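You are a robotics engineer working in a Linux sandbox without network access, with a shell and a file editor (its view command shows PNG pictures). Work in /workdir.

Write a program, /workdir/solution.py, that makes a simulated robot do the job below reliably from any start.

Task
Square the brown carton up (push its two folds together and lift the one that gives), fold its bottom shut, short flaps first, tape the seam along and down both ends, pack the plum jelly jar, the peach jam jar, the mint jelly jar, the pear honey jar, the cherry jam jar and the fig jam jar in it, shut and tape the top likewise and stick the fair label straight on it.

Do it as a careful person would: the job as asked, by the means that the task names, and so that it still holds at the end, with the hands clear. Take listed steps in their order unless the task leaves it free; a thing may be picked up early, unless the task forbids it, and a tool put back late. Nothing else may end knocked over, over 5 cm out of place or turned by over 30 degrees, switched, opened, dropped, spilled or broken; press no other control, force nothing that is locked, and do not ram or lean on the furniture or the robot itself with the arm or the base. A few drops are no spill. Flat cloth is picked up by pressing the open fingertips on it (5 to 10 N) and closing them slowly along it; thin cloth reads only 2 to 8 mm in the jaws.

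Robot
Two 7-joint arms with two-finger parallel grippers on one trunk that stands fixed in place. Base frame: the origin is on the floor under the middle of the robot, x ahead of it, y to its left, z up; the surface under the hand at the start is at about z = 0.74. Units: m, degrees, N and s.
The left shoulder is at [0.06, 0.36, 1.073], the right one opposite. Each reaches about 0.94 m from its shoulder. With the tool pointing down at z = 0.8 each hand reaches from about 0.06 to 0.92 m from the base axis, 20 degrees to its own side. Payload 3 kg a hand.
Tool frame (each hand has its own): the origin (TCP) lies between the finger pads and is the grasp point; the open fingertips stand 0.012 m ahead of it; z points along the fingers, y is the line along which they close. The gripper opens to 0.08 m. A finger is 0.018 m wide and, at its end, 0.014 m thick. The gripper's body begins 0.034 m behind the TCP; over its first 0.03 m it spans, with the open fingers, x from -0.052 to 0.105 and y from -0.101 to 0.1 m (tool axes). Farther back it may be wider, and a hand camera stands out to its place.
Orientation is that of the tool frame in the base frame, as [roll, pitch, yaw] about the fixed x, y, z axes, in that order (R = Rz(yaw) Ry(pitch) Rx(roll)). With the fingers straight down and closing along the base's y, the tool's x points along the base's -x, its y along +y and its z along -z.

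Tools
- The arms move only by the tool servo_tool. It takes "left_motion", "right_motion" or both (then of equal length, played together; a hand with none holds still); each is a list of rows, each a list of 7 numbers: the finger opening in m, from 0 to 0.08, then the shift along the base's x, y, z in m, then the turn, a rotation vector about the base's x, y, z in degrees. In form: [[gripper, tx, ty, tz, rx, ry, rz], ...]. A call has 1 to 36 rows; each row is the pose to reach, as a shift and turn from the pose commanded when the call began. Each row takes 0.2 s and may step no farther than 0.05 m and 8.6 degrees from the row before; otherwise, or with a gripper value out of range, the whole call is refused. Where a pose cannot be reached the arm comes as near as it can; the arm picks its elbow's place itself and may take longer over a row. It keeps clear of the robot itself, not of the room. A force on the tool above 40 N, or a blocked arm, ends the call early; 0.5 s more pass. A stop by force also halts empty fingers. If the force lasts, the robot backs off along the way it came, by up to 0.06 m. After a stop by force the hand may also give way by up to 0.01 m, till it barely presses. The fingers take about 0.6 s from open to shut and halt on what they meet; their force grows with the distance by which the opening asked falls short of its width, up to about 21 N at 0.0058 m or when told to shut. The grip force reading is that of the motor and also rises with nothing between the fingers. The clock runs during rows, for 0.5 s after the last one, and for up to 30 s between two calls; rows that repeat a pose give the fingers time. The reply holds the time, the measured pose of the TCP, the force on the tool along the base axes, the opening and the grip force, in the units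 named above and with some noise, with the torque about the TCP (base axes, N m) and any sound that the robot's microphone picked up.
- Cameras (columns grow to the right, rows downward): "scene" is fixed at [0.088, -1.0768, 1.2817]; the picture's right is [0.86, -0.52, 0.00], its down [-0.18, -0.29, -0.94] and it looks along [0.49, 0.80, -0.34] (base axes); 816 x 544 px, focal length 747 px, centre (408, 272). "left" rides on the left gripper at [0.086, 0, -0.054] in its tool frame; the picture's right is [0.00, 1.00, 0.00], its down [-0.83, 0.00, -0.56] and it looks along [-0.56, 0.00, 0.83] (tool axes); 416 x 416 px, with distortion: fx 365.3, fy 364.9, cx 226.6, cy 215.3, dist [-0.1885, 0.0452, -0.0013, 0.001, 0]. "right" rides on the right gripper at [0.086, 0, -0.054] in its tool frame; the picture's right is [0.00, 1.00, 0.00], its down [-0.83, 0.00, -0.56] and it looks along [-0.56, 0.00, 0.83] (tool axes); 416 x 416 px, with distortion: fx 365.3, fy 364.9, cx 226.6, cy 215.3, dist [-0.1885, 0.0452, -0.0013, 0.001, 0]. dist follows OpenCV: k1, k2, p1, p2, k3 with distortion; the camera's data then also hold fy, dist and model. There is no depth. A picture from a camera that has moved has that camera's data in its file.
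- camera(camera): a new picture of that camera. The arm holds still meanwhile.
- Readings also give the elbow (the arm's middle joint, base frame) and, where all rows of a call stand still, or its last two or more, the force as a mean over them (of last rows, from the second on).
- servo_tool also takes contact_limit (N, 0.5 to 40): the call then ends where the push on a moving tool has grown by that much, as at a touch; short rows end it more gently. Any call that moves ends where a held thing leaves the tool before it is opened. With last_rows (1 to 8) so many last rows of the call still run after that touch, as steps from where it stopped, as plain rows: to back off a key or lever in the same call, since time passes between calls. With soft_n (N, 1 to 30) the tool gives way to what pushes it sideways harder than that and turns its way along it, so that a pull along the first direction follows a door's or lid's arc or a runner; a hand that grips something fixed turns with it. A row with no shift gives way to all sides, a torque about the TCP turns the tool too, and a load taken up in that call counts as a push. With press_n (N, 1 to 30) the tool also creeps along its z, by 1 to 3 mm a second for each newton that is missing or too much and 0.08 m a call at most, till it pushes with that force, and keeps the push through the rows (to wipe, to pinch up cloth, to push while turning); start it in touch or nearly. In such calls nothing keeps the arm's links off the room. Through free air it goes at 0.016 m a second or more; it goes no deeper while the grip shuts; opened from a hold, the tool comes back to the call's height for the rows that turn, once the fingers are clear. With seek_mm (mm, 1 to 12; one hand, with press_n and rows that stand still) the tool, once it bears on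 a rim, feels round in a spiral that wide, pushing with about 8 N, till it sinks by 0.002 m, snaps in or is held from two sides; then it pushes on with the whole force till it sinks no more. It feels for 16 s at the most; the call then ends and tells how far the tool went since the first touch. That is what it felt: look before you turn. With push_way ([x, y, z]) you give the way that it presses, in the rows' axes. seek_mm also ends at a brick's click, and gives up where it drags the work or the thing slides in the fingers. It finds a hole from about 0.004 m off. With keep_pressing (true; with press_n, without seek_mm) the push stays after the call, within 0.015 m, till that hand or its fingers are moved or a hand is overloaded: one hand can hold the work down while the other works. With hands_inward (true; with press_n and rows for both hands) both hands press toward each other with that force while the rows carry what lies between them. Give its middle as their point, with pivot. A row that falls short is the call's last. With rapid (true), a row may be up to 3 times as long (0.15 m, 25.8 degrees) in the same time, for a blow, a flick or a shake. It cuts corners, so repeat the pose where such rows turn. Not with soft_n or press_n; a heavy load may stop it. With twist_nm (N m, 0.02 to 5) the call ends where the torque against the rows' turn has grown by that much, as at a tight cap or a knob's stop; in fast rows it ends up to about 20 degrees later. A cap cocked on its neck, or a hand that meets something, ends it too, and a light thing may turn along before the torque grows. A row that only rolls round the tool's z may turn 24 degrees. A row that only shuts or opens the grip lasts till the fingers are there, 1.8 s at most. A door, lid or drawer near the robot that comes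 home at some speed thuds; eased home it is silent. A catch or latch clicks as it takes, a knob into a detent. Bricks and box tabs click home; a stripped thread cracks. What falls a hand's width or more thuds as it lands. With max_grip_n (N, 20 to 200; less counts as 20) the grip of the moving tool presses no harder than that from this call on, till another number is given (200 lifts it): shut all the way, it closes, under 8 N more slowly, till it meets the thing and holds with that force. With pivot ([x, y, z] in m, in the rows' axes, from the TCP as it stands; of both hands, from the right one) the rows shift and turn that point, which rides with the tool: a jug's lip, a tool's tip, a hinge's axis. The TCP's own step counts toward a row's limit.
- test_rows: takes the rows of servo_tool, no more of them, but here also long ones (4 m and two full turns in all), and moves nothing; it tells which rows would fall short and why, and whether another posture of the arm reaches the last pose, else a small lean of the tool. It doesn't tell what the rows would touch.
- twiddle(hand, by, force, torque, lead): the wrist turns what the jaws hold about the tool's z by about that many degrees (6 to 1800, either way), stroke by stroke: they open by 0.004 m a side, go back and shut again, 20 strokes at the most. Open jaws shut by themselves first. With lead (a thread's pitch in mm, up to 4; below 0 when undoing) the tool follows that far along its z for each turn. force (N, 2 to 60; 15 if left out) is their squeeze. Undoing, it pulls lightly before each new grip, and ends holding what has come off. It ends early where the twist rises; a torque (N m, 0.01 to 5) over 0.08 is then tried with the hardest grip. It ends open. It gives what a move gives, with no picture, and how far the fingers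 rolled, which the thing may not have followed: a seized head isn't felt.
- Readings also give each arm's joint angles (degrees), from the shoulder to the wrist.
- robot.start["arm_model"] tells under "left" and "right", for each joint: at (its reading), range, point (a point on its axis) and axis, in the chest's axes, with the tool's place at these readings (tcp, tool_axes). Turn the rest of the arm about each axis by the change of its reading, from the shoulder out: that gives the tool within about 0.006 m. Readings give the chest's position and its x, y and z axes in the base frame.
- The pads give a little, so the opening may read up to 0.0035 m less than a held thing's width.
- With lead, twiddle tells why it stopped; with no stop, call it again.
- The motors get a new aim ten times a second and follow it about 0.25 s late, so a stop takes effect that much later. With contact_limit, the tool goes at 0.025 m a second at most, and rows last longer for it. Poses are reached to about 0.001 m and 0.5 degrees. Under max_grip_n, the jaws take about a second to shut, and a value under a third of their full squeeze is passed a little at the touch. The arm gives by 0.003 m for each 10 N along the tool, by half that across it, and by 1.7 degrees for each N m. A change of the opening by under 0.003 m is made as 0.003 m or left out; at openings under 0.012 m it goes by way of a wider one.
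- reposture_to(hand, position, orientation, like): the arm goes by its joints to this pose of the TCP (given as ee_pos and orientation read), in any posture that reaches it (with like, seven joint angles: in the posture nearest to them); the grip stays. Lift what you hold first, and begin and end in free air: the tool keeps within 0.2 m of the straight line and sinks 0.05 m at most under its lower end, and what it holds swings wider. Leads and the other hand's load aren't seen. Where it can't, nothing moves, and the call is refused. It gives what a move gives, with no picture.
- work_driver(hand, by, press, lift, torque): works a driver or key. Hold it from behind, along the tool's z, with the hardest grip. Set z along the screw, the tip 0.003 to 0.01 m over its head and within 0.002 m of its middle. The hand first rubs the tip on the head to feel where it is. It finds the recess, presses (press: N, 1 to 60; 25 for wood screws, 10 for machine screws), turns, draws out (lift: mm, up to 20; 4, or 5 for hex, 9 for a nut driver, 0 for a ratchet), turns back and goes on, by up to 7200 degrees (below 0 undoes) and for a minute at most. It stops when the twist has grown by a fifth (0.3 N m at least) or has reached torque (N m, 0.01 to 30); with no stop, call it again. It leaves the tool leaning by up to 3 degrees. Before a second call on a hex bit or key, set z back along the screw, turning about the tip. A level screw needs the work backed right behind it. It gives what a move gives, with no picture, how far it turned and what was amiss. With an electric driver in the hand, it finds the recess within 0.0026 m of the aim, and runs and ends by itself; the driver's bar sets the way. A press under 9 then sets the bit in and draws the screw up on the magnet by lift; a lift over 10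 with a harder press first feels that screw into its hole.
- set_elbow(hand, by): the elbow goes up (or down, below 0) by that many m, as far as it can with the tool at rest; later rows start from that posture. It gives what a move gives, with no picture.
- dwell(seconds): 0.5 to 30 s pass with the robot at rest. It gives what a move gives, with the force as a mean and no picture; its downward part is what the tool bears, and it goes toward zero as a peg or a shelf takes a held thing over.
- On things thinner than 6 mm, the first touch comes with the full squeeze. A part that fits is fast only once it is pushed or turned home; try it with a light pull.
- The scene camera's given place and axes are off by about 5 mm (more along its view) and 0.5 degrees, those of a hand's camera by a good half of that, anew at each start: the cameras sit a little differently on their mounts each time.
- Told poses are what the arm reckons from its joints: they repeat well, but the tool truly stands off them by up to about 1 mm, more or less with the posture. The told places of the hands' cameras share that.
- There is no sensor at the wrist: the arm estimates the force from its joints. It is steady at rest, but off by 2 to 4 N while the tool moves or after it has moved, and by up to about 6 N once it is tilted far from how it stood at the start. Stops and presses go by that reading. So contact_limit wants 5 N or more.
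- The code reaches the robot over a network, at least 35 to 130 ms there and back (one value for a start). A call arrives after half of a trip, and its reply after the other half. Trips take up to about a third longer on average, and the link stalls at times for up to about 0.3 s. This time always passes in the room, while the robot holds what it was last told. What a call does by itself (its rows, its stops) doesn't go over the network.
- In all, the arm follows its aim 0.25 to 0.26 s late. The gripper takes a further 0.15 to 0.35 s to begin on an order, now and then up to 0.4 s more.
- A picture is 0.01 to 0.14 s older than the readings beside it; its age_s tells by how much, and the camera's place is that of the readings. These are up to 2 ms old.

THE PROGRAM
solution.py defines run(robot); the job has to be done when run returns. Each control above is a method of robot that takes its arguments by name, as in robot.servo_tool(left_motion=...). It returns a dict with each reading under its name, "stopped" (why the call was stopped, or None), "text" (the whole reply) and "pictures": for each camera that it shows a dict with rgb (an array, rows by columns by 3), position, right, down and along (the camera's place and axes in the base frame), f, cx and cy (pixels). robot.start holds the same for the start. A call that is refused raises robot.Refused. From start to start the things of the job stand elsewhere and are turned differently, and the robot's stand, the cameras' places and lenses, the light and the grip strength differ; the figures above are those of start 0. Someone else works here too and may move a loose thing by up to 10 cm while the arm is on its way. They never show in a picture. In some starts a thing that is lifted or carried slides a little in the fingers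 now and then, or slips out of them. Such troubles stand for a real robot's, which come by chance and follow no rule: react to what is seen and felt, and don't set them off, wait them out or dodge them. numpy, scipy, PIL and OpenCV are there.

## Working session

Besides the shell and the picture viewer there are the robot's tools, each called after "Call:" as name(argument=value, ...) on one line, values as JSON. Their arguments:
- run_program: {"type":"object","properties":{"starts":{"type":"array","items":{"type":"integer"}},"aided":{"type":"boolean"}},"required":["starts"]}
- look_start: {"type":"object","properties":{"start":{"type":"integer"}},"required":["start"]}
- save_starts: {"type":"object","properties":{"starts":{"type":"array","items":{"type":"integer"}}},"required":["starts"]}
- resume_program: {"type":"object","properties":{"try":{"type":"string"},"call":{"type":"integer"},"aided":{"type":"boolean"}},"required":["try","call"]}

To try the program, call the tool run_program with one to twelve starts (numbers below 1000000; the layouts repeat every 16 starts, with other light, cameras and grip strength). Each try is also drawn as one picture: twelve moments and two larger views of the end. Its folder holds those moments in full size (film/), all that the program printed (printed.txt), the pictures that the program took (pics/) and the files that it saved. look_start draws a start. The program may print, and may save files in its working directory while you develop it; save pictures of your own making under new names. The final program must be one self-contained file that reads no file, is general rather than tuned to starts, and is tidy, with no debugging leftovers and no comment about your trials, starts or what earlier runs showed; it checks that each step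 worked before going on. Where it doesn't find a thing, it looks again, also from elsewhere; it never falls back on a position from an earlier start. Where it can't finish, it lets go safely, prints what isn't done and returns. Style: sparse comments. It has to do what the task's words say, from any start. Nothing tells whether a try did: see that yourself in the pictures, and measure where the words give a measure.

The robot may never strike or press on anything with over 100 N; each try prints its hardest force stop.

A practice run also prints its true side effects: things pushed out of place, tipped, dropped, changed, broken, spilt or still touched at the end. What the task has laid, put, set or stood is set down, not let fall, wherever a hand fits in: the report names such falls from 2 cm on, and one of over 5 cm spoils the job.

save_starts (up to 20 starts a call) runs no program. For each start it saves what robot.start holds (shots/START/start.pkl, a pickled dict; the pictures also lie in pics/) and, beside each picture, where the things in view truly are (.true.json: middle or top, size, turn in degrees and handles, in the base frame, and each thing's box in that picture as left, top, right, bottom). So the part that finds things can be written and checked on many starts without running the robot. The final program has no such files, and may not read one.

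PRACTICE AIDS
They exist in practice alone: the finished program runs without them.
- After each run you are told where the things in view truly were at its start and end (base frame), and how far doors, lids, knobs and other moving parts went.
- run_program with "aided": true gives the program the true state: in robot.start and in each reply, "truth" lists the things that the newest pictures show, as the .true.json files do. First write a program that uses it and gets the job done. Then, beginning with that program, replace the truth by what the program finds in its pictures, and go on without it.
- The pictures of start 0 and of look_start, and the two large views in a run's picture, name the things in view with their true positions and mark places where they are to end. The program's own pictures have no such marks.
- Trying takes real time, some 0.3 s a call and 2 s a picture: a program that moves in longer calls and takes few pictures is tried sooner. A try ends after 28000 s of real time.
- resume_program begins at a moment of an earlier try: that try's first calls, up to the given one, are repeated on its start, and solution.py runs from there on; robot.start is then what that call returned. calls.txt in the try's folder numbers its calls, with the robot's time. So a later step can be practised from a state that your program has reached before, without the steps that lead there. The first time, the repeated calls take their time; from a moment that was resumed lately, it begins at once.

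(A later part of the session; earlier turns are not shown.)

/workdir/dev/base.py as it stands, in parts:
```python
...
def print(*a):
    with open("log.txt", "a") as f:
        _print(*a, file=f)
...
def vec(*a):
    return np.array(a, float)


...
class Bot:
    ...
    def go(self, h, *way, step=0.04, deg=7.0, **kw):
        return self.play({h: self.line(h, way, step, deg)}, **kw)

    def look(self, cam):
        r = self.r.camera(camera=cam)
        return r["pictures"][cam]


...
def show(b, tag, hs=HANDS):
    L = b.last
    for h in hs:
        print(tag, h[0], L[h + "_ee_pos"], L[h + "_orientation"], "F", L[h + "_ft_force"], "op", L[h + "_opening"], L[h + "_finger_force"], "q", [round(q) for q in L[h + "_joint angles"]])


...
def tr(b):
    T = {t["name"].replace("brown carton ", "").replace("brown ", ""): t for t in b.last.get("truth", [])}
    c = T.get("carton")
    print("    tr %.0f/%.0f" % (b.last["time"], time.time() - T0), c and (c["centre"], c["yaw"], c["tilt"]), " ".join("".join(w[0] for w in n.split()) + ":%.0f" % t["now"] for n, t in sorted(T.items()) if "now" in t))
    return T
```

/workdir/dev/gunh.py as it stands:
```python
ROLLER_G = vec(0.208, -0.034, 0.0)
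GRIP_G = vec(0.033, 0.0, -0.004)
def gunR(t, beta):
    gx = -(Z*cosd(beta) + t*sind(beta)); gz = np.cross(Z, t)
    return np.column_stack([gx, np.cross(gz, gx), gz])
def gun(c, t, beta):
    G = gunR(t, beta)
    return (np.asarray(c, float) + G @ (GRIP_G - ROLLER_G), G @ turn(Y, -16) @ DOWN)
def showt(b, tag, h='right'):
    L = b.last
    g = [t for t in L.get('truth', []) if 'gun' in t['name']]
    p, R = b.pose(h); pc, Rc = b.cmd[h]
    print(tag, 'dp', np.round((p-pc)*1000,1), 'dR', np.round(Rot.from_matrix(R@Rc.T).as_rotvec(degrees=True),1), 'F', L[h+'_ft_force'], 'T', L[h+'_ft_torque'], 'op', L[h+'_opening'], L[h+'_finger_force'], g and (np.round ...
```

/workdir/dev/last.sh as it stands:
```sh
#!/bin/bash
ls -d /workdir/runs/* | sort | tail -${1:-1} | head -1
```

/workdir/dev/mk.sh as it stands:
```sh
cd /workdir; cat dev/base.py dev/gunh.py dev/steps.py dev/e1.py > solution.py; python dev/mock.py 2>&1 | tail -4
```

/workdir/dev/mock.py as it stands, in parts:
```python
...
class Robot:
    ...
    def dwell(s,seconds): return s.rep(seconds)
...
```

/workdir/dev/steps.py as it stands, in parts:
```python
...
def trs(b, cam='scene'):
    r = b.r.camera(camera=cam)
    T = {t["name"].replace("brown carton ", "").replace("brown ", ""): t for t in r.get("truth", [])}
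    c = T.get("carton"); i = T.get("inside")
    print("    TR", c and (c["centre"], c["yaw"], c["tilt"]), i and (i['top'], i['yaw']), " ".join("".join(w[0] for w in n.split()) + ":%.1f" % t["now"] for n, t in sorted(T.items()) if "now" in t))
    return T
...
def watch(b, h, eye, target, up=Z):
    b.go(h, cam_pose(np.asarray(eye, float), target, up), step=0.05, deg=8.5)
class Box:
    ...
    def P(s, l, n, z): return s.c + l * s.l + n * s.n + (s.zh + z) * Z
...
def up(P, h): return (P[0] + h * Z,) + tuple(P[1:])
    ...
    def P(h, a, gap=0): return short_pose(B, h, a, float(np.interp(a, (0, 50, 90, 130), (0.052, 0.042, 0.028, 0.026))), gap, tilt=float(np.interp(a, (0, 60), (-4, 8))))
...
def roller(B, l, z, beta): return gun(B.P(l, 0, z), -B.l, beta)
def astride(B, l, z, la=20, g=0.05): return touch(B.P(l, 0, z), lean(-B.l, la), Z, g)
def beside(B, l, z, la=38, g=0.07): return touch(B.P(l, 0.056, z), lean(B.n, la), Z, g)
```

```bash
cd /workdir; cat runs/031_start0/log.txt; tail -5 runs/031_start0/calls.txt; cat dev/cam.py dev/mock.py dev/feas.py dev/kin.py dev/mont.py
```

```text
hold l [0.6791, -0.0169, 0.9214] [180.0, 37.9, 73.7] F [-3.7, 3.5, 11.8] op 0.0695 0.1 q [-12, 51, 48, 89, 4, 47, -88]
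   TEXT heard: rip
top0.000 dp [-0.5 -0.4  3. ] dR [ 0.3  0.2 -0.3] F [2.0, -4.3, 4.4] T [0.4, 0.21, 0.1] op 0.0223 20.7 (array([-0.0358,  0.0164,  0.0052]), 165.0, 90)
   TEXT heard: rip
top-0.050 dp [ 0.1 -0.2  3.6] dR [ 0.5  0.1 -0.1] F [2.7, -2.3, 8.3] T [0.2, 0.4, 0.17] op 0.0223 20.9 (array([-0.0361,  0.0161,  0.0056]), 164.0, 90)
   TEXT heard: rip
top-0.090 dp [-0.1 -0.7  4.1] dR [ 0.2 -0.7 -0.2] F [3.2, -4.8, 8.3] T [0.08, -0.23, 0.28] op 0.0221 21.3 (array([-0.0358,  0.0173,  0.0054]), -17.0, 90)
   TEXT heard: rip
top-0.105 dp [-0.  -0.3  3.7] dR [ 0.2 -0.8  0.1] F [3.8, -2.5, 7.5] T [0.04, -0.33, 0.39] op 0.0221 20.9 (array([-0.0352,  0.0171,  0.0049]), -16.0, 90)
    TR ([0.641, -0.15, 0.859], -16.0, 90) ([0.661, -0.079, 0.899], -16.0) bbf:90.5 bw:90.8 fbf:90.5 lbf:93.3 lw:89.2 rbf:92.4
corner20 dp [-0.8  0.4 -0.1] dR [ 0.3  0.2 -0.1] F [-0.7, -1.8, -2.3] T [0.31, 0.41, 0.11] op 0.0221 21.4 (array([-0.0358,  0.0171,  0.0056]), -17.0, 90)
corner45 dp [-1. -0. -0.] dR [0.2 0.3 0.2] F [0.3, -2.1, -2.1] T [0.28, 0.21, 0.2] op 0.0221 20.5 (array([-0.0361,  0.0175,  0.0049]), -17.0, 90)
   TEXT heard: rip
corner70 dp [-0.2  0.1  0.5] dR [0.1 0.2 0.2] F [1.6, -3.2, -3.0] T [0.22, 0.13, 0.32] op 0.0225 21.0 (array([-0.0363,  0.0164,  0.0057]), -17.0, 90)
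corner90 dp [-0.6  0.5  0.1] dR [ 0.1 -0.1  0.4] F [1.3, -3.7, -2.9] T [0.06, 0.04, 0.34] op 0.0225 21.3 (array([-0.0367,  0.0163,  0.0052]), -16.0, 90)
    TR ([0.641, -0.15, 0.859], -16.0, 90) ([0.661, -0.079, 0.899], -16.0) bbf:90.4 bw:90.8 fbf:90.5 lbf:93.3 lw:89.2 rbf:92.4
down-0.015 dp [-1.2 -0.1 -0.4] dR [0.4 0.3 0. ] F [-1.6, -1.4, -2.1] T [0.11, 0.44, 0.25] op 0.0225 21.3 (array([-0.0366,  0.0159,  0.0053]), -17.0, 90)
down-0.030 dp [-1.1 -0.2  0.4] dR [0.3 0.2 0. ] F [-0.9, -2.3, -2.5] T [0.04, 0.33, 0.19] op 0.0227 21.4 (array([-0.0364,  0.016 ,  0.0053]), -17.0, 90)
down-0.045 dp [-0.7 -0.1  0.8] dR [ 0.4  0.3 -0. ] F [-2.8, -1.4, -1.8] T [0.17, 0.48, 0.18] op 0.0227 20.8 (array([-0.0364,  0.0155,  0.0051]), -17.0, 90)
end l [0.6795, -0.0171, 0.9214] [179.9, 37.9, 73.7] F [-2.6, 2.7, 11.5] op 0.0695 0.0 q [-12, 51, 48, 89, 4, 47, -88]
end r [0.4302, -0.0073, 0.9868] [100.3, -33.0, 144.8] F [-2.8, -1.4, -1.8] op 0.0227 20.8 q [11, -4, 27, 154, 152, 55, -41]
    ALL ([0.641, -0.15, 0.859], -16.0, 90) bbf:90.4 btf:0.3 bw:90.8 fbf:90.5 lbf:93.3 lw:89.2 rbf:92.4 rw:89.2
tilt48 dp [ 0.  -0.6  0.2] dR [ 0.1 -0.5  0.1] F [-0.8, -1.9, -4.4] T [0.24, 0.16, -0.19] op 0.0227 21.2 (array([-0.0367,  0.0158,  0.0051]), -17.0, 90)
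    TR ([0.641, -0.15, 0.859], -16.0, 90) ([0.662, -0.079, 0.899], -16.0) bbf:90.4 btf:0.3 bw:90.8 fbf:90.5 lbf:93.3 lw:89.2 rw:89.2
   TEXT heard: snap
tilt42 dp [-0.8 -0.2  0.3] dR [ 0.2 -0.4  0.2] F [-1.1, -1.8, -4.0] T [0.13, 0.12, -0.03] op 0.0225 20.7 (array([-0.0365,  0.0163,  0.0055]), -17.0, 90)
    TR ([0.641, -0.15, 0.859], -16.0, 90) ([0.662, -0.079, 0.899], -16.0) bbf:90.4 btf:0.3 bw:90.8 fbf:90.5 lbf:93.3 lw:89.2 rw:89.2
tilt36 dp [-1.   0.5 -0.4] dR [ 0.   0.3 -0. ] F [-3.3, -2.5, -4.5] T [0.19, 0.4, -0.1] op 0.0225 21.1 (array([-0.0364,  0.016 ,  0.0049]), -17.0, 90)
    TR ([0.641, -0.15, 0.859], -16.0, 90) ([0.662, -0.079, 0.899], -16.0) bbf:90.4 btf:0.4 bw:90.8 fbf:90.5 lbf:93.3 lw:89.2 rw:89.2
tilt30 dp [-1.8 -0.1  0.7] dR [ 0.2  0.2 -0.1] F [-4.5, -1.0, -4.3] T [0.44, 0.41, 0.13] op 0.0229 21.2 (array([-0.0369,  0.0158,  0.0059]), -17.0, 90)
    TR ([0.642, -0.15, 0.859], -16.0, 90) ([0.662, -0.079, 0.899], -16.0) bbf:90.4 btf:0.4 bw:90.8 fbf:90.5 lbf:93.3 lw:89.2 rw:89.2
208 330.4 s servo_tool
209 330.5 s camera
210 331.5 s servo_tool
211 331.7 s camera
212 332.8 s dwell
import json, numpy as np, cv2
from PIL import Image
def load(path):
    c=json.load(open(path.replace('.png','.json')))
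    c={k:(np.array(v) if isinstance(v,list) else v) for k,v in c.items()}
    c['rgb']=np.array(Image.open(path).convert('RGB')); return c
def KD(c):
    return np.array([[c['f'],0,c['cx']],[0,c.get('fy',c['f']),c['cy']],[0,0,1.]]),np.array(c.get('dist',np.zeros(5)),float)
def axes(c): return np.array([c['right'],c['down'],c['along']])
def proj(c,P):
    P=np.atleast_2d(P); q=(P-c['position'])@axes(c).T
    K,D=KD(c); uv,_=cv2.projectPoints(q.reshape(-1,1,3),np.zeros(3),np.zeros(3),K,D); return uv.reshape(-1,2)
def ray(c,uv):
    K,D=KD(c); n=cv2.undistortPointsIter(np.array(uv,float).reshape(-1,1,2),K,D,None,None,(3,30,1e-9)).reshape(-1,2)
    d=np.c_[n,np.ones(len(n))]@axes(c); return d/np.linalg.norm(d,axis=1)[:,None]
def onz(c,uv,z):
    d=ray(c,uv); return c['position']+d*((z-c['position'][2])/d[:,2])[:,None]
def tri(obs):
    A=np.zeros((3,3));b=np.zeros(3)
    for c,uv in obs:
        d=ray(c,uv)[0];M=np.eye(3)-np.outer(d,d);A+=M;b+=M@c['position']
    p=np.linalg.solve(A,b); return p,[np.round(proj(c,p)[0]-uv,1) for c,uv in obs]
def ortho(c,o,u,v,urange,vrange,res=0.0005,grid=0.01):
    us=np.arange(*urange,res);vs=np.arange(*vrange,res)[::-1]
    U,V=np.meshgrid(us,vs);P=o+U[...,None]*u+V[...,None]*v
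    uv=proj(c,P.reshape(-1,3)).reshape(*U.shape,2).astype(np.float32)
    im=cv2.remap(c['rgb'],uv[...,0],uv[...,1],cv2.INTER_CUBIC)
    if grid:
        ov=im.copy()
        for g in np.arange(np.ceil(urange[0]/grid),urange[1]/grid):
            x=int(round((g*grid-urange[0])/res));cv2.line(ov,(x,0),(x,len(vs)),(0,255,255),1)
            if g%2==0: cv2.putText(im,f'{g*grid*1000:.0f}',(x+1,10),0,0.35,(255,255,0),1);cv2.putText(ov,f'{g*grid*1000:.0f}',(x+1,10),0,0.35,(255,255,0),1)
        for g in np.arange(np.ceil(vrange[0]/grid),vrange[1]/grid):
            y=len(vs)-1-int(round((g*grid-vrange[0])/res));cv2.line(ov,(0,y),(len(us),y),(0,255,255),1)
            if g%2==0: cv2.putText(im,f'{g*grid*1000:.0f}',(1,y-1),0,0.35,(255,255,0),1);cv2.putText(ov,f'{g*grid*1000:.0f}',(1,y-1),0,0.35,(255,255,0),1)
        im=cv2.addWeighted(im,0.75,ov,0.25,0)
    return im
"""Smoke test: runs solution.py against a robot that follows every row exactly (no physics)."""
import sys, os, pickle, json, runpy, numpy as np, tempfile
from scipy.spatial.transform import Rotation as Rot
S=pickle.load(open('/workdir/shots/0/start.pkl','rb'))
TRUTH=json.load(open('/workdir/runs/014_start0/truth.json')); TRUTH=list(TRUTH.values()) if isinstance(TRUTH,dict) else TRUTH
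class Refused(Exception): pass
class Robot:
    Refused=Refused
    def __init__(s):
        s.start=dict(S,truth=TRUTH); s.st=dict(s.start); s.n=0
    def rep(s,dt=0):
        s.n+=1; s.st=dict(s.st,time=s.st['time']+dt,text='',stopped=None); return s.st
    def servo_tool(s,left_motion=None,right_motion=None,**kw):
        s.st=dict(s.st)
        for h,m in (('left',left_motion),('right',right_motion)):
            if m is None: continue
            assert 1<=len(m)<=36; n=len(m); p=np.zeros(7)
            for r in m:
                r=np.array(r); assert 0<=r[0]<=0.08, r
                assert np.linalg.norm(r[1:4]-p[1:4])<=0.0501*(3 if kw.get('rapid') else 1),(h,'step',r,p)
                assert np.degrees((Rot.from_rotvec(r[4:],degrees=True)*Rot.from_rotvec(p[4:],degrees=True).inv()).magnitude())<=8.61,(h,'turn'); p=r
            s.st[h+'_ee_pos']=list(np.round(np.array(s.st[h+'_ee_pos'])+p[1:4],4)); s.st[h+'_opening']=p[0]
            s.st[h+'_orientation']=list((Rot.from_rotvec(p[4:],degrees=True)*Rot.from_euler('xyz',s.st[h+'_orientation'],degrees=True)).as_euler('xyz',degrees=True))
        return s.rep(0.2*n+0.6)
    def reposture_to(s,hand,position,orientation,like=None):
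        s.st=dict(s.st); s.st[hand+'_ee_pos']=position; s.st[hand+'_orientation']=orientation; return s.rep(4)
    def dwell(s,seconds): return s.rep(seconds)
    def set_elbow(s,hand,by): return s.rep(1)
    def camera(s,camera): return dict(pictures={camera:S['pictures'][camera]},truth=TRUTH,text='')
os.chdir(tempfile.mkdtemp()); r=Robot(); runpy.run_path('/workdir/solution.py')['run'](r); print('mock ok: calls',r.n,'time',round(r.st['time']))
import sys; sys.path.insert(0,'/workdir/dev')
exec(open('/workdir/dev/base.py').read().replace('def print(*a)','def print_(*a)')); exec(open('/workdir/dev/gunh.py').read())
from kin import *
def margin(A,q):
    m=np.minimum(q-A.rng[:,0],A.rng[:,1]-q); m[3]=min(q[3]-25,A.rng[3,1]-q[3]); return m
def improve(A,q,p,R,n=12):
    for _ in range(n):
        pp,RR,P,Ax=A.fk(q,True); J=np.vstack([np.cross(Ax,pp-P).T,Ax.T]); v=np.linalg.svd(J)[2][-1]
        def cost(q): return np.sum(np.exp(-margin(A,q)/12))
        c=min((0,4,-4),key=lambda s:cost(q+s*v))
        if c==0: break
        q2,e=A.ik(p,R,q+c*v,margin=0)
        if e>5e-4: break
        q=q2
    return q
def track(h,poses,q=None):
    A=ARM[h]; worst=(999,); qs=[]
    if q is None: q=A.at.copy()
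    p0,R0=A.fk(q)
    for k,w in enumerate(poses):
        p,R=w[:2]; n=max(1,int(angle_between(R,R0)/15),int(np.linalg.norm(p-p0)/0.08)); rv=Rot.from_matrix(R@R0.T).as_rotvec()
        for i in range(1,n+1):
            pi,Ri=p0+(p-p0)*i/n,Rot.from_rotvec(rv*i/n).as_matrix()@R0
            q,e=A.ik(pi,Ri,q,margin=0); q=improve(A,q,pi,Ri,30 if i==n else 3) if e<5e-4 else q
        m=margin(A,q); s=m.min() if e<5e-4 else -1000*e
        if s<worst[0]: worst=(round(s),int(m.argmin())+1,k)
        qs.append(q.round()); p0,R0=p,R
    return worst,qs
import numpy as np, pickle, math
from scipy.spatial.transform import Rotation as Rot
S=pickle.load(open('/workdir/shots/0/start.pkl','rb'))
CH=np.array(S['chest position'])
def rod(a,t):
    K=np.array([[0,-a[2],a[1]],[a[2],0,-a[0]],[-a[1],a[0],0]])
    return np.eye(3)+math.sin(t)*K+(1-math.cos(t))*K@K
class Arm:
    def __init__(s,h):
        m=S['arm_model'][h]; s.at=np.array(m['at']); s.rng=np.array(m['range']); s.pt=np.array(m['point'])+CH
        s.ax=np.array(m['axis']); s.ax/=np.linalg.norm(s.ax,axis=1)[:,None]; s.tcp=np.array(m['tcp'])+CH; s.R=Rot.from_matrix(np.array(m['tool_axes']).T).as_matrix()
    def fk(s,q,full=False):
        R=np.eye(3);t=np.zeros(3);P=[];A=[]
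        for i in range(7):
            P.append(R@s.pt[i]+t);A.append(R@s.ax[i])
            Ri=rod(s.ax[i],math.radians(q[i]-s.at[i]))
            t=t+R@(s.pt[i]-Ri@s.pt[i]);R=R@Ri
        p=R@s.tcp+t;Rt=R@s.R
        return (p,Rt,np.array(P),np.array(A)) if full else (p,Rt)
    def ik(s,p,R,q0=None,it=100,margin=4,centre=0.0):
        q=np.array(s.at if q0 is None else q0,float)
        lo,hi=s.rng[:,0]+margin,s.rng[:,1]-margin
        lo[3]=28
        for _ in range(it):
            pp,RR,P,A=s.fk(q,True)
            e=np.r_[p-pp,0.2*Rot.from_matrix(R@RR.T).as_rotvec()]
            if np.linalg.norm(e)<1e-4: break
            J=np.vstack([np.cross(A,pp-P).T,0.2*A.T])
            w=np.ones(7)
            for k in range(3):
                Jw=J*w
                dq=w*(Jw.T@np.linalg.solve(Jw@Jw.T+1e-4*np.eye(6),e))
                bad=((q<=lo+1e-6)&(dq<0))|((q>=hi-1e-6)&(dq>0))
                if not bad.any(): break
                w[bad]=0
            dq=np.degrees(dq); dq*=min(1,15/max(1e-9,np.abs(dq).max()))
            q=np.clip(q+dq,lo,hi)
        return q,np.linalg.norm(e)
    def best(s,p,R,n=25,seed=0):
        rs=np.random.RandomState(seed);out=[]
        for k in range(n):
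            q0=s.at+rs.randn(7)*np.array([30,20,40,20,70,40,90])*(k>0)
            q,e=s.ik(p,R,np.clip(q0,s.rng[:,0]+5,s.rng[:,1]-5))
            if e<5e-4: out.append((min((q-s.rng[:,0]).min(),(s.rng[:,1]-q).min()),q))
        out.sort(key=lambda a:-a[0]); return out
ARM={h:Arm(h) for h in ('left','right')}
import sys, glob, os
from PIL import Image, ImageDraw
def mont(files,out,cols=3,scale=1.0):
    ims=[Image.open(f).convert('RGB') for f in files]
    w=max(i.width for i in ims); h=max(i.height for i in ims)
    w=int(w*scale);h=int(h*scale)
    rows=(len(ims)+cols-1)//cols
    M=Image.new('RGB',(w*min(cols,len(ims)),h*rows))
    for k,(i,f) in enumerate(zip(ims,files)):
        s=min(w/i.width,h/i.height)
        i=i.resize((int(i.width*s),int(i.height*s)),Image.LANCZOS)
        ImageDraw.Draw(i).text((3,3),os.path.basename(f),fill=(255,255,0))
        M.paste(i,((k%cols)*w,(k//cols)*h))
    M.save(out)
if __name__=='__main__':
    mont(sys.argv[4:],sys.argv[1],int(sys.argv[2]),float(sys.argv[3]))
```

View /workdir/start0/pics/000_scene.png

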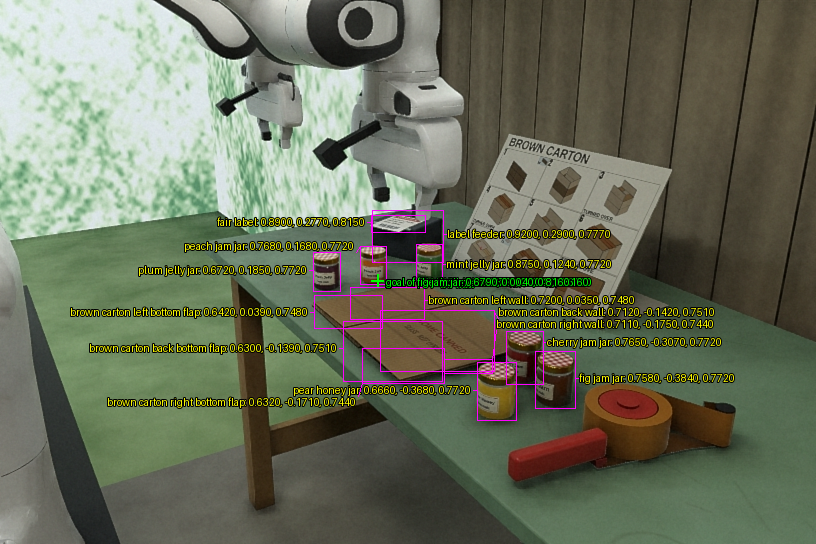

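```bash
cd /workdir; cat > dev/e1.py <<'EOF'
def run(robot):
    b = Bot(robot); b.grip['right']=0
    B = Box((0.662,-0.0785), -16.2, 0.905); TOP=0.0018; END=0.1088; r=0.012
    b.go('right',roller(B,-END-r-0.03,-0.045,30),step=0.01); showt(b,'off')
    b.go('right',roller(B,-END-r-0.03,0.05,30),(vec(0.45,-0.40,1.15),),step=0.03); showt(b,'away')
    b.go('left',up(beside(B,0.0,TOP),0.05),up(beside(B,0.0,TOP),0.15))
    watch(b,'left',B.P(0,0.02,0.22),B.P(0,0,0),B.l); b.look('left')
    watch(b,'left',B.P(-0.28,0.06,0.1),B.P(-END,0,-0.02)); b.look('left'); show(b,'near',['left'])
    watch(b,'left',B.P(-0.05,0.1,0.22),B.P(0,0,0),B.l)
    watch(b,'left',B.P(0.17,0.17,0.12),B.P(END,0,-0.02), -B.n); b.look('left'); show(b,'far',['left'])
    b.look('scene')
EOF
sh dev/mk.sh
```

```text
mock ok: calls 7 time 25
```

Call:
resume_program(try="031_start0", call=212, aided=true)

```text
start 0: the program ran to its end; ended at 352 s after 11 calls; force stops 0; side effects: fair gun is still touched; picture: runs/032_start0/film.png
truly, at the start (base frame, m): brown carton middle [0.719, 0.002, 0.742], turned -93.0 degrees; plum jelly jar middle [0.672, 0.185, 0.772], turned -42.0 degrees; brown carton inside top [0.679, 0.004, 0.816], turned -93.0 degrees; peach jam jar middle [0.768, 0.168, 0.772], turned -33.0 degrees; mint jelly jar middle [0.875, 0.124, 0.772], turned -79.0 degrees; pear honey jar middle [0.666, -0.368, 0.772], turned -82.0 degrees; cherry jam jar middle [0.765, -0.307, 0.772], turned -82.0 degrees; fig jam jar middle [0.758, -0.384, 0.772], turned -98.0 degrees; fair label middle [0.89, 0.277, 0.815], turned -66.0 degrees; brown carton right bottom flap middle [0.632, -0.171, 0.744], turned to -0.0 degrees (shut 90.0, open 0.0); brown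 carton back bottom flap middle [0.63, -0.139, 0.751], turned to 0.0 degrees (shut 90.0, open 0.0); brown carton left bottom flap middle [0.642, 0.039, 0.748], turned to 0.0 degrees (shut 90.0, open 0.0); brown carton right wall middle [0.711, -0.175, 0.744], turned to 2.0 degrees (shut 90.0, open 0.0); brown carton left wall middle [0.72, 0.035, 0.748], turned to 2.0 degrees (shut 90.0, open 0.0); brown carton back wall middle [0.712, -0.142, 0.751], turned to 178.0 degrees (shut 90.0, open 0.0); label feeder middle [0.92, 0.29, 0.777], turned -66.0 degrees
truly, at the end (base frame, m): brown carton middle [0.642, -0.15, 0.859], turned -16.0 degrees; plum jelly jar middle [0.76, 0.519, 0.772], turned -42.0 degrees; brown carton inside top [0.662, -0.079, 0.899], turned -16.0 degrees; peach jam jar middle [0.681, 0.52, 0.772], turned -33.0 degrees; mint jelly jar middle [0.601, 0.52, 0.772], turned -79.0 degrees; pear honey jar middle [0.746, -0.72, 0.772], turned -82.0 degrees; cherry jam jar middle [0.596, -0.72, 0.772], turned -83.0 degrees; fig jam jar middle [0.67, -0.72, 0.772], turned -158.0 degrees; fair label middle [0.89, 0.277, 0.815], turned -66.0 degrees; red tape gun middle [0.482, -0.413, 1.126], turned -17.0 degrees; brown carton back bottom flap middle [0.674, -0.043, 0.904], turned to 90.4 degrees (shut 90.0, open 0.0); brown carton right bottom flap middle [0.73, -0.097, 0.899], turned to 92.4 degrees (shut 90.0, open 0.0); brown carton back wall middle [0.684, -0.007, 0.859], turned to 90.8 degrees (shut 90.0, open 0.0); brown carton right wall middle [0.766, -0.108, 0.859], turned to 89.2 degrees (shut 90.0, open 0.0); brown carton front bottom flap middle [0.652, -0.114, 0.904], turned to 90.4 degrees (shut 90.0, open 0.0); brown carton left bottom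 flap middle [0.595, -0.06, 0.899], turned to 93.3 degrees (shut 90.0, open 0.0)
truly, parts that move: brown carton right bottom flap turns from 90 (shut) to 0 (open) degrees: -0 at the start, -0 to 92.4 on the way, 92.4 at the end; brown carton back bottom flap turns from 90 (shut) to 0 (open) degrees: 0 at the start, 0 to 90.5 on the way, 90.4 at the end; brown carton left bottom flap turns from 90 (shut) to 0 (open) degrees: 0 at the start, 0 to 93.3 on the way, 93.3 at the end; brown carton right wall turns from 90 (shut) to 0 (open) degrees: 2 at the start, 2 to 89.2 on the way, 89.2 at the end; brown carton left wall turns from 90 (shut) to 0 (open) degrees: 2 at the start, 2 to 89.2 on the way, 89.2 at the end; brown carton back wall turns from 90 (shut) to 0 (open) degrees: 178 at the start, 90.8 to 178 on the way, 90.8 at the end; brown carton front bottom flap turns from 90 (shut) to 0 (open) degrees: 90.5 at the start, 90.4 to 90.5 on the way, 90.4 at the end; brown carton left top flap turns from 90 (shut) to 0 (open) degrees: 0.9 at the start, 0.9 to 0.9 on the way, 0.9 at the end
```

```bash
cd /workdir; cat runs/032_start0/log.txt; ls runs/032_start0/pics; python dev/mont.py v/a.png 2 1.6 $(ls runs/032_start0/pics/*left.png | tail -3)
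```

```text
off dp [ 0.5  0.2 -0.7] dR [-0.1 -0.4 -0. ] F [1.4, -3.1, -3.8] T [0.27, 0.17, 0.19] op 0.0223 21.6 (array([-0.0374,  0.0168,  0.0059]), -17.0, 90)
away dp [ 1.   0.9 -0.3] dR [-0.1 -0.4  0.1] F [-0.3, -2.3, -4.0] T [0.17, 0.07, -0.06] op 0.0221 20.9 (array([-0.0373,  0.017 ,  0.0058]), -17.0, 90)
   TEXT left hand out of reach, approached as far as the arm can: row 5 (row 5: joint 5 at its end (1 is at the shoulder); short by 0.009 m and 3.0 degrees)
near l [0.51, -0.0025, 0.9518] [168.4, -71.8, -18.5] F [0.0, 0.4, -0.1] op 0.0697 0.1 q [-36, 30, 74, 140, -163, 47, -34]
   TEXT left hand out of reach, approached as far as the arm can: row 7 (row 7: joint 2, 7 at its end (1 is at the shoulder); short by 0.02 m and 7.0 degrees)
far l [0.7425, 0.0047, 0.9767] [121.1, -53.2, -19.0] F [-0.4, 3.5, -0.2] op 0.0697 0.0 q [-36, 99, 88, 92, -43, 31, -208]
271_left.json
271_left.png
273_left.json
273_left.png
276_left.json
276_left.png
277_scene.json
277_scene.png
```

View /workdir/v/a.png

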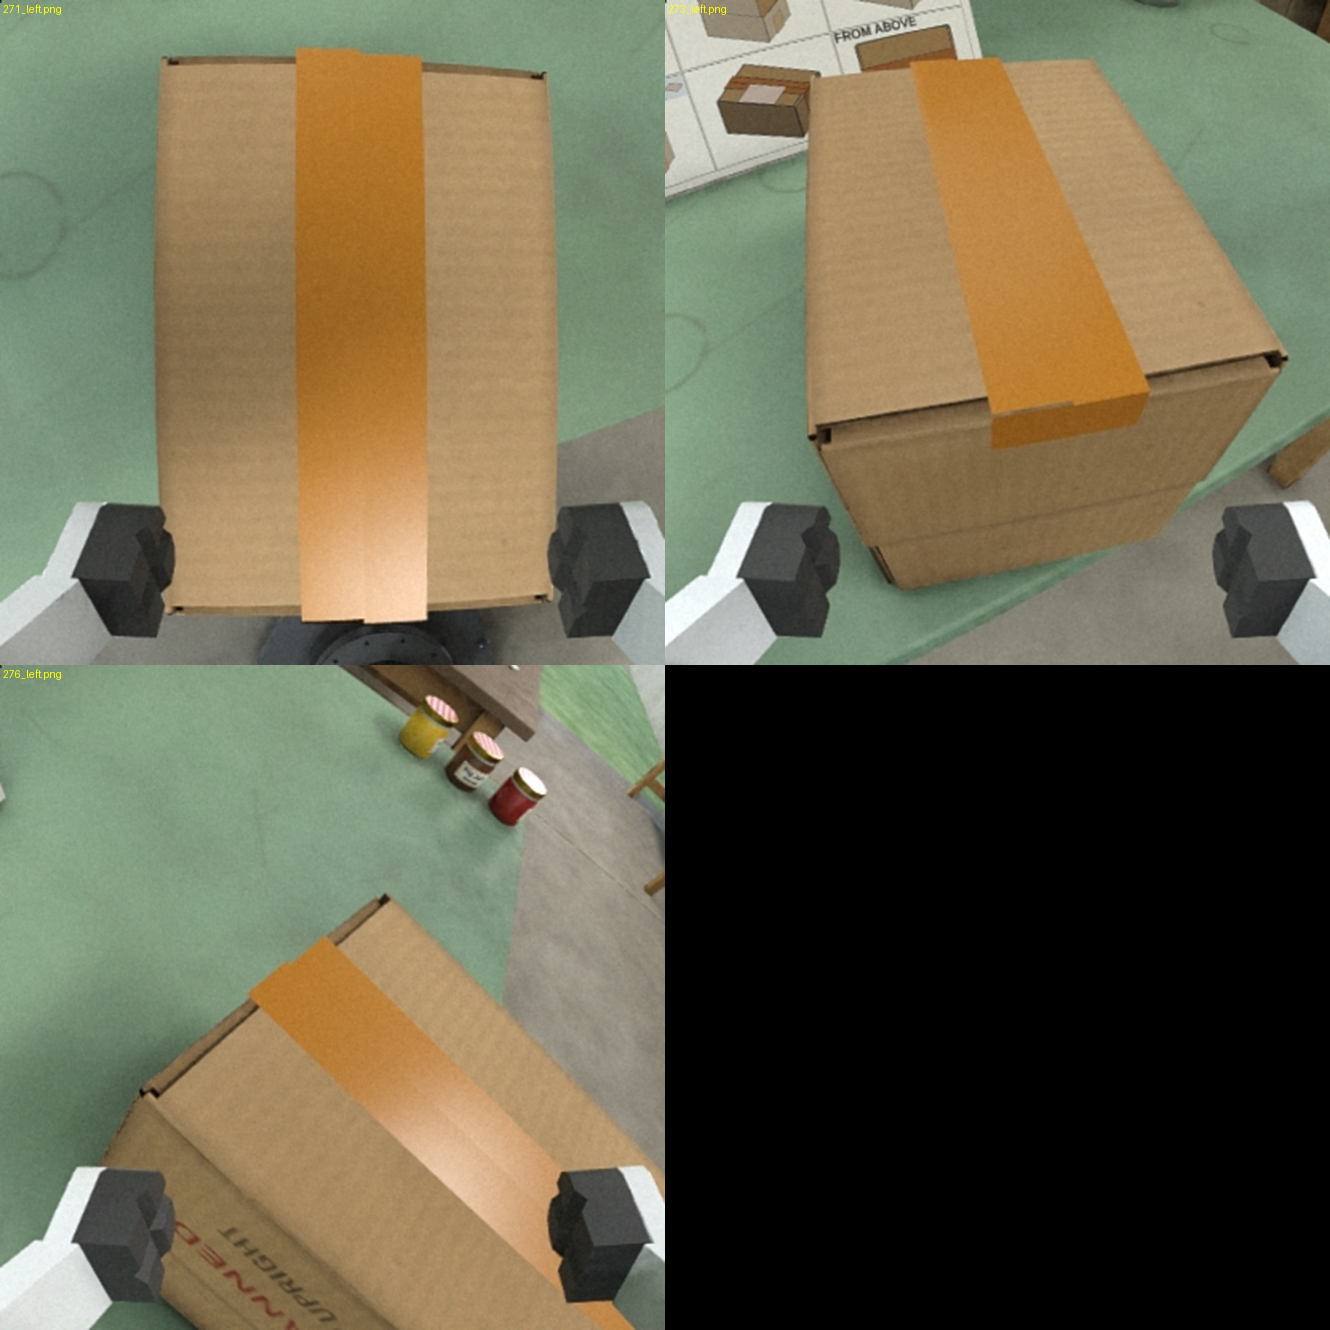

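View /workdir/runs/032_start0/film.png

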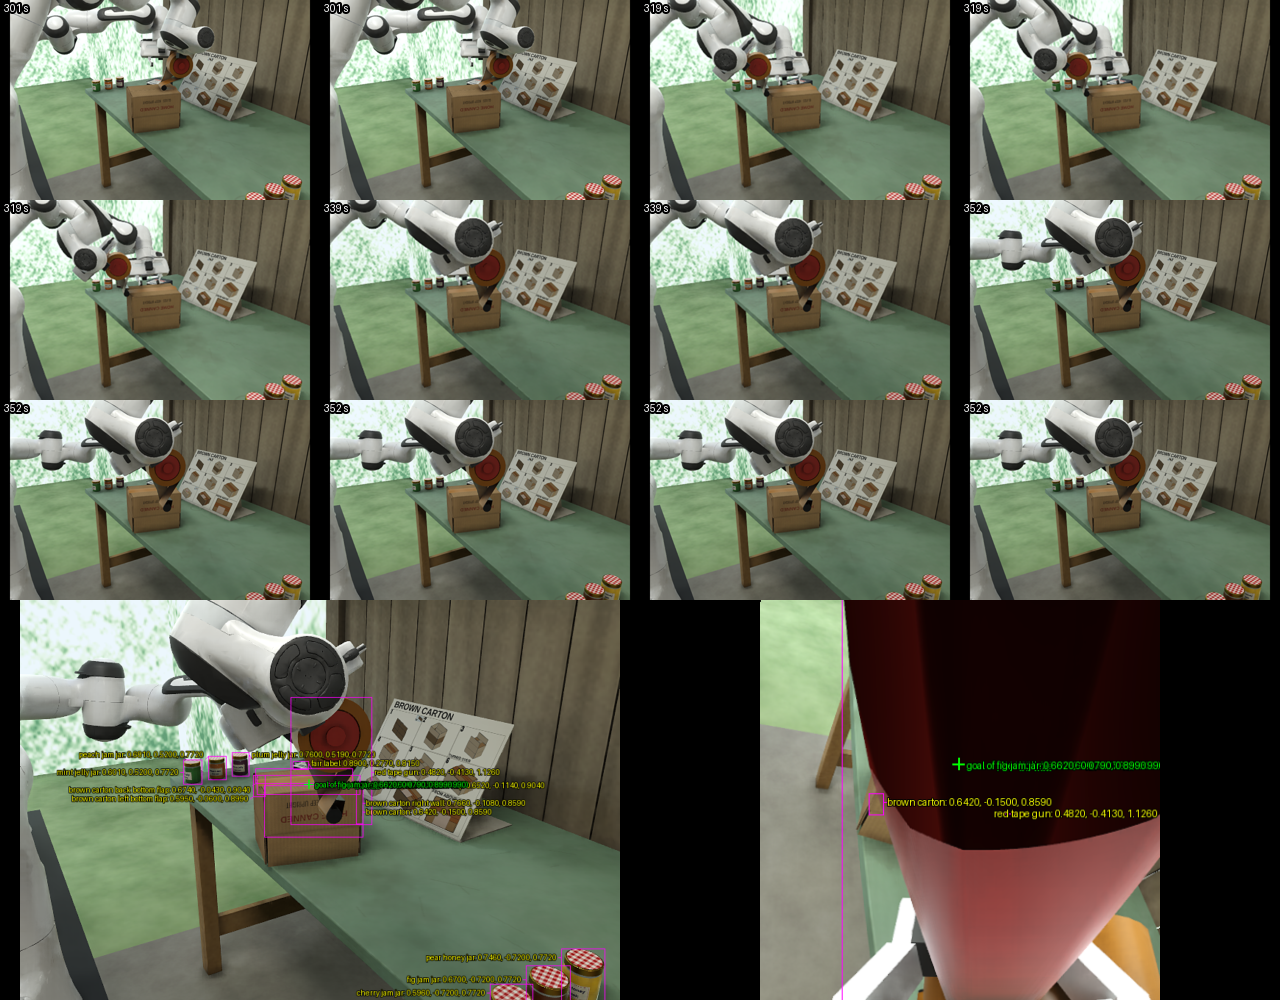

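```bash
cd /workdir; sed -n 184,212p runs/031_start0/calls.txt | tr '\n' ';'
cat > dev/e1.py <<'EOF'
def run(robot):
    b = Bot(robot); b.grip['right']=0
    B = Box((0.662,-0.0785), -16.2, 0.905); TOP=0.0018; END=0.1088; r=0.012
    b.cmd['right']=roller(B,-END-(r-0.003),TOP-0.002,54)
    b.cmd['left']=beside(B,0.0,TOP-0.006)[:2]
    b.last=robot.dwell(seconds=0.5); showt(b,'start')
    for z,pen in ((-0.006,0.005),(-0.012,0.006),(-0.018,0.007),(-0.024,0.008),(-0.03,0.009),(-0.036,0.010),(-0.042,0.011)):
        b.go('right',roller(B,-END-r+pen,z,56),step=0.004); showt(b,'down%.3f'%z); tr(b)
    trs(b)
    b.go('right',roller(B,-END-r-0.02,-0.042,56),step=0.004); showt(b,'off'); trs(b)
    b.go('right',roller(B,-END-r-0.05,-0.042,56),step=0.004); showt(b,'off'); trs(b)
    b.go('right',roller(B,-END-r-0.05,-0.042,70),step=0.004); showt(b,'off'); show(b,'70',['right']);trs(b)
EOF
sh dev/mk.sh
```

```text
184 302.6 s dwell;185 304.4 s servo_tool;186 305.6 s servo_tool;187 307.2 s servo_tool;188 309.1 s servo_tool;189 310.9 s servo_tool;190 312.1 s servo_tool;191 312.2 s camera;192 314.1 s servo_tool;193 316.6 s servo_tool;194 318.9 s servo_tool;195 320.7 s servo_tool;196 320.8 s camera;197 322.2 s servo_tool;198 323.7 s servo_tool;199 325.1 s servo_tool;200 325.2 s camera;201 325.4 s camera;202 325.5 s camera;203 326.6 s dwell;204 327.8 s servo_tool;205 327.9 s camera;206 329.0 s servo_tool;207 329.1 s camera;208 330.4 s servo_tool;209 330.5 s camera;210 331.5 s servo_tool;211 331.7 s camera;212 332.8 s dwell;mock ok: calls 11 time 15
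```

Call:
resume_program(try="031_start0", call=195, aided=true)

```text
start 0: the program ran to its end; ended at 339 s after 15 calls; force stops 0; side effects: fair carton back bottom is still touched; fair gun is still touched; picture: runs/033_start0/film.png
truly, at the start (base frame, m): brown carton middle [0.719, 0.002, 0.742], turned -93.0 degrees; plum jelly jar middle [0.672, 0.185, 0.772], turned -42.0 degrees; brown carton inside top [0.679, 0.004, 0.816], turned -93.0 degrees; peach jam jar middle [0.768, 0.168, 0.772], turned -33.0 degrees; mint jelly jar middle [0.875, 0.124, 0.772], turned -79.0 degrees; pear honey jar middle [0.666, -0.368, 0.772], turned -82.0 degrees; cherry jam jar middle [0.765, -0.307, 0.772], turned -82.0 degrees; fig jam jar middle [0.758, -0.384, 0.772], turned -98.0 degrees; fair label middle [0.89, 0.277, 0.815], turned -66.0 degrees; brown carton right bottom flap middle [0.632, -0.171, 0.744], turned to -0.0 degrees (shut 90.0, open 0.0); brown carton back bottom flap middle [0.63, -0.139, 0.751], turned to 0.0 degrees (shut 90.0, open 0.0); brown carton left bottom flap middle [0.642, 0.039, 0.748], turned to 0.0 degrees (shut 90.0, open 0.0); brown carton right wall middle [0.711, -0.175, 0.744], turned to 2.0 degrees (shut 90.0, open 0.0); brown carton left wall middle [0.72, 0.035, 0.748], turned to 2.0 degrees (shut 90.0, open 0.0); brown carton back wall middle [0.712, -0.142, 0.751], turned to 178.0 degrees (shut 90.0, open 0.0); label feeder middle [0.92, 0.29, 0.777], turned -66.0 degrees
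truly, at the end (base frame, m): brown carton middle [0.642, -0.15, 0.859], turned -16.0 degrees; plum jelly jar middle [0.76, 0.519, 0.772], turned -42.0 degrees; brown carton inside top [0.662, -0.078, 0.899], turned -16.0 degrees; peach jam jar middle [0.681, 0.52, 0.772], turned -33.0 degrees; mint jelly jar middle [0.601, 0.52, 0.772], turned -79.0 degrees; pear honey jar middle [0.746, -0.72, 0.772], turned -82.0 degrees; cherry jam jar middle [0.596, -0.72, 0.772], turned -83.0 degrees; fig jam jar middle [0.67, -0.72, 0.772], turned -158.0 degrees; fair label middle [0.89, 0.277, 0.815], turned -66.0 degrees; brown carton back bottom flap middle [0.674, -0.043, 0.904], turned to 90.4 degrees (shut 90.0, open 0.0); brown carton back wall middle [0.684, -0.007, 0.859], turned to 90.8 degrees (shut 90.0, open 0.0); red tape gun middle [0.389, -0.001, 0.955], turned -17.0 degrees; brown carton right bottom flap middle [0.73, -0.097, 0.899], turned to 92.4 degrees (shut 90.0, open 0.0); brown carton left bottom flap middle [0.595, -0.06, 0.899], turned to 93.3 degrees (shut 90.0, open 0.0); brown carton front bottom flap middle [0.652, -0.114, 0.904], turned to 90.4 degrees (shut 90.0, open 0.0); brown carton left wall middle [0.56, -0.05, 0.859], turned to 89.2 degrees (shut 90.0, open 0.0)
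truly, parts that move: brown carton right bottom flap turns from 90 (shut) to 0 (open) degrees: -0 at the start, -0 to 92.4 on the way, 92.4 at the end; brown carton back bottom flap turns from 90 (shut) to 0 (open) degrees: 0 at the start, 0 to 90.5 on the way, 90.4 at the end; brown carton left bottom flap turns from 90 (shut) to 0 (open) degrees: 0 at the start, 0 to 93.3 on the way, 93.3 at the end; brown carton right wall turns from 90 (shut) to 0 (open) degrees: 2 at the start, 2 to 89.2 on the way, 89.2 at the end; brown carton left wall turns from 90 (shut) to 0 (open) degrees: 2 at the start, 2 to 89.2 on the way, 89.2 at the end; brown carton back wall turns from 90 (shut) to 0 (open) degrees: 178 at the start, 90.8 to 178 on the way, 90.8 at the end; brown carton front bottom flap turns from 90 (shut) to 0 (open) degrees: 90.5 at the start, 90.4 to 90.5 on the way, 90.4 at the end; brown carton back top flap turns from 90 (shut) to 0 (open) degrees: 0.4 at the start, 0.4 to 0.6 on the way, 0.6 at the end
```

```bash
cd /workdir; D=$(sh dev/last.sh); cat $D/log.txt; ls $D/pics | tail
```

```text
start dp [-0.5  0.1  0.2] dR [ 0.1 -0.1  0.3] F [1.2, -3.5, -2.9] T [0.07, 0.04, 0.33] op 0.0225 20.7 (array([-0.0364,  0.0161,  0.0056]), -16.0, 90)
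down-0.006 dp [-1.1  0.1  0.2] dR [0.3 0.2 0.2] F [-1.8, -1.7, -2.1] T [0.12, 0.33, 0.12] op 0.0227 21.3 (array([-0.0365,  0.0161,  0.0049]), -17.0, 90)
    tr 323/41 ([0.641, -0.15, 0.859], -16.0, 90) bbf:90 bw:91 fbf:90 lbf:93 lw:89 rbf:92
down-0.012 dp [-1.4 -0.  -0.3] dR [0.4 0.2 0.2] F [-1.7, -2.2, -2.5] T [0.22, 0.4, 0.26] op 0.0227 20.7 (array([-0.0368,  0.0159,  0.0055]), -17.0, 90)
    tr 324/43 ([0.642, -0.15, 0.859], -16.0, 90) bbf:90 bw:91 fbf:90 lbf:93 lw:89 rbf:92
down-0.018 dp [-1.3  0.1 -0.1] dR [0.4 0.3 0.3] F [-2.8, -1.1, -1.8] T [0.19, 0.49, 0.18] op 0.0229 20.9 (array([-0.0368,  0.0157,  0.0055]), -17.0, 90)
    tr 325/45 ([0.642, -0.15, 0.859], -16.0, 90) bbf:90 bw:91 fbf:90 lbf:93 lw:89 rbf:92
down-0.024 dp [-0.7  0.4  0.8] dR [0.4 0.4 0.3] F [-2.8, -1.9, -1.8] T [0.11, 0.55, 0.15] op 0.0231 21.3 (array([-0.0369,  0.0148,  0.0054]), -17.0, 90)
    tr 326/47 ([0.642, -0.15, 0.859], -16.0, 90) bbf:90 bw:91 fbf:90 lbf:93 lw:89 rbf:92
down-0.030 dp [-0.8  0.2  0.4] dR [0.4 0.4 0.3] F [-2.7, -1.6, -2.2] T [0.06, 0.6, 0.19] op 0.0231 21.3 (array([-0.0376,  0.0144,  0.0051]), -17.0, 90)
    tr 327/49 ([0.642, -0.15, 0.859], -16.0, 90) bbf:90 bw:91 fbf:90 lbf:93 lw:89 rbf:92
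down-0.036 dp [-1.2  0.1  0.3] dR [0.4 0.3 0.3] F [-1.9, -0.9, -3.0] T [0.26, 0.45, 0.06] op 0.0233 21.1 (array([-0.0376,  0.0146,  0.0057]), -17.0, 91)
    tr 328/50 ([0.642, -0.15, 0.859], -16.0, 90) bbf:90 bw:91 fbf:90 lbf:93 lw:89 rbf:92
down-0.042 dp [-0.6  0.6  0.3] dR [0.4 0.3 0.3] F [-3.2, -1.1, -1.7] T [0.1, 0.58, 0.09] op 0.0235 20.8 (array([-0.0374,  0.0144,  0.0052]), -17.0, 91)
    tr 329/52 ([0.642, -0.15, 0.859], -16.0, 90) bbf:90 bw:91 fbf:90 lbf:93 lw:89 rbf:92
    TR ([0.642, -0.15, 0.859], -16.0, 90) ([0.662, -0.079, 0.899], -16.0) bbf:90.4 btf:0.4 bw:90.8 fbf:90.5 lbf:93.3 lw:89.2 rbf:92.4 rw:89.2
off dp [-0.5 -0.3  0.2] dR [ 0.2 -0.3  0.2] F [2.1, -2.8, -5.0] T [0.29, 0.04, 0.32] op 0.0235 20.8 (array([-0.0383,  0.0145,  0.005 ]), -17.0, 91)
    TR ([0.642, -0.15, 0.859], -16.0, 90) ([0.662, -0.079, 0.899], -16.0) bbf:90.4 bw:90.8 fbf:90.5 lbf:93.3 lw:89.2 rbf:92.4 rw:89.2
off dp [-0.4  0.   0.2] dR [ 0.2 -0.3  0.2] F [2.3, -3.2, -4.0] T [0.18, 0.04, 0.3] op 0.0235 21.1 (array([-0.038 ,  0.0143,  0.0051]), -17.0, 91)
    TR ([0.642, -0.15, 0.859], -16.0, 90) ([0.662, -0.079, 0.899], -16.0) bbf:90.4 btf:0.4 bw:90.8 fbf:90.5 lbf:93.3 lw:89.2 rbf:92.4 rw:89.2
off dp [-0.2 -0.4  0.1] dR [0.  0.3 0.3] F [0.6, -2.8, -4.1] T [0.04, 0.07, 0.07] op 0.0235 21.3 (array([-0.0375,  0.014 ,  0.005 ]), -17.0, 91)
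70 r [0.3521, 0.0152, 0.9549] [95.9, -19.5, 147.1] F [0.6, -2.8, -4.1] op 0.0235 21.3 q [129, -23, -88, 161, 163, 59, -87]
    TR ([0.642, -0.15, 0.859], -16.0, 90) ([0.662, -0.079, 0.899], -16.0) bbf:90.4 bw:90.8 fbf:90.4 lbf:93.3 lw:89.2 rbf:92.4 rw:89.2
257_scene.json
257_scene.png
259_scene.json
259_scene.png
261_scene.json
261_scene.png
263_scene.json
263_scene.png
```

```bash
cd /workdir; cat > dev/e1.py <<'EOF'
def run(robot):
    b = Bot(robot); b.grip['right']=0
    B = Box((0.662,-0.0785), -16.2, 0.905); TOP=0.0018; END=0.1088; r=0.012
    b.cmd['right']=roller(B,0.05,TOP+r-0.004,-8)
    b.go('left',up(astride(B,-0.09,TOP),0.03),astride(B,-0.09,TOP+0.004)); b.go('left',astride(B,-0.09,TOP-0.005),step=0.004); show(b,'hold',['left'])
    l=0.05
    for pen in (-0.0005,0.0002,0.0008,0.0014):
        b.go('right',roller(B,l,TOP+r-pen,-8)); print('move')
        l-=0.014
        b.go('right',roller(B,l,TOP+r-pen,-8),step=0.004); showt(b,'pen%.4f'%pen); tr(b)
    b.go('left',up(astride(B,-0.09,TOP),0.03),up(beside(B,-0.05,TOP),0.03),beside(B,-0.05,TOP+0.004)); b.go('left',beside(B,-0.05,TOP-0.006),step=0.004); show(b,'hold',['left'])
    for be in (-18,-26,-32,-38):
        b.go('right',roller(B,l,TOP+r-0.003,be),deg=3); print('move')
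        l-=0.02
        b.go('right',roller(B,l,TOP+r-0.003,be),step=0.004); showt(b,'be%d'%be); tr(b)
    b.last=robot.dwell(seconds=0.5)
EOF
sh dev/mk.sh
```

```text
mock ok: calls 21 time 30
```

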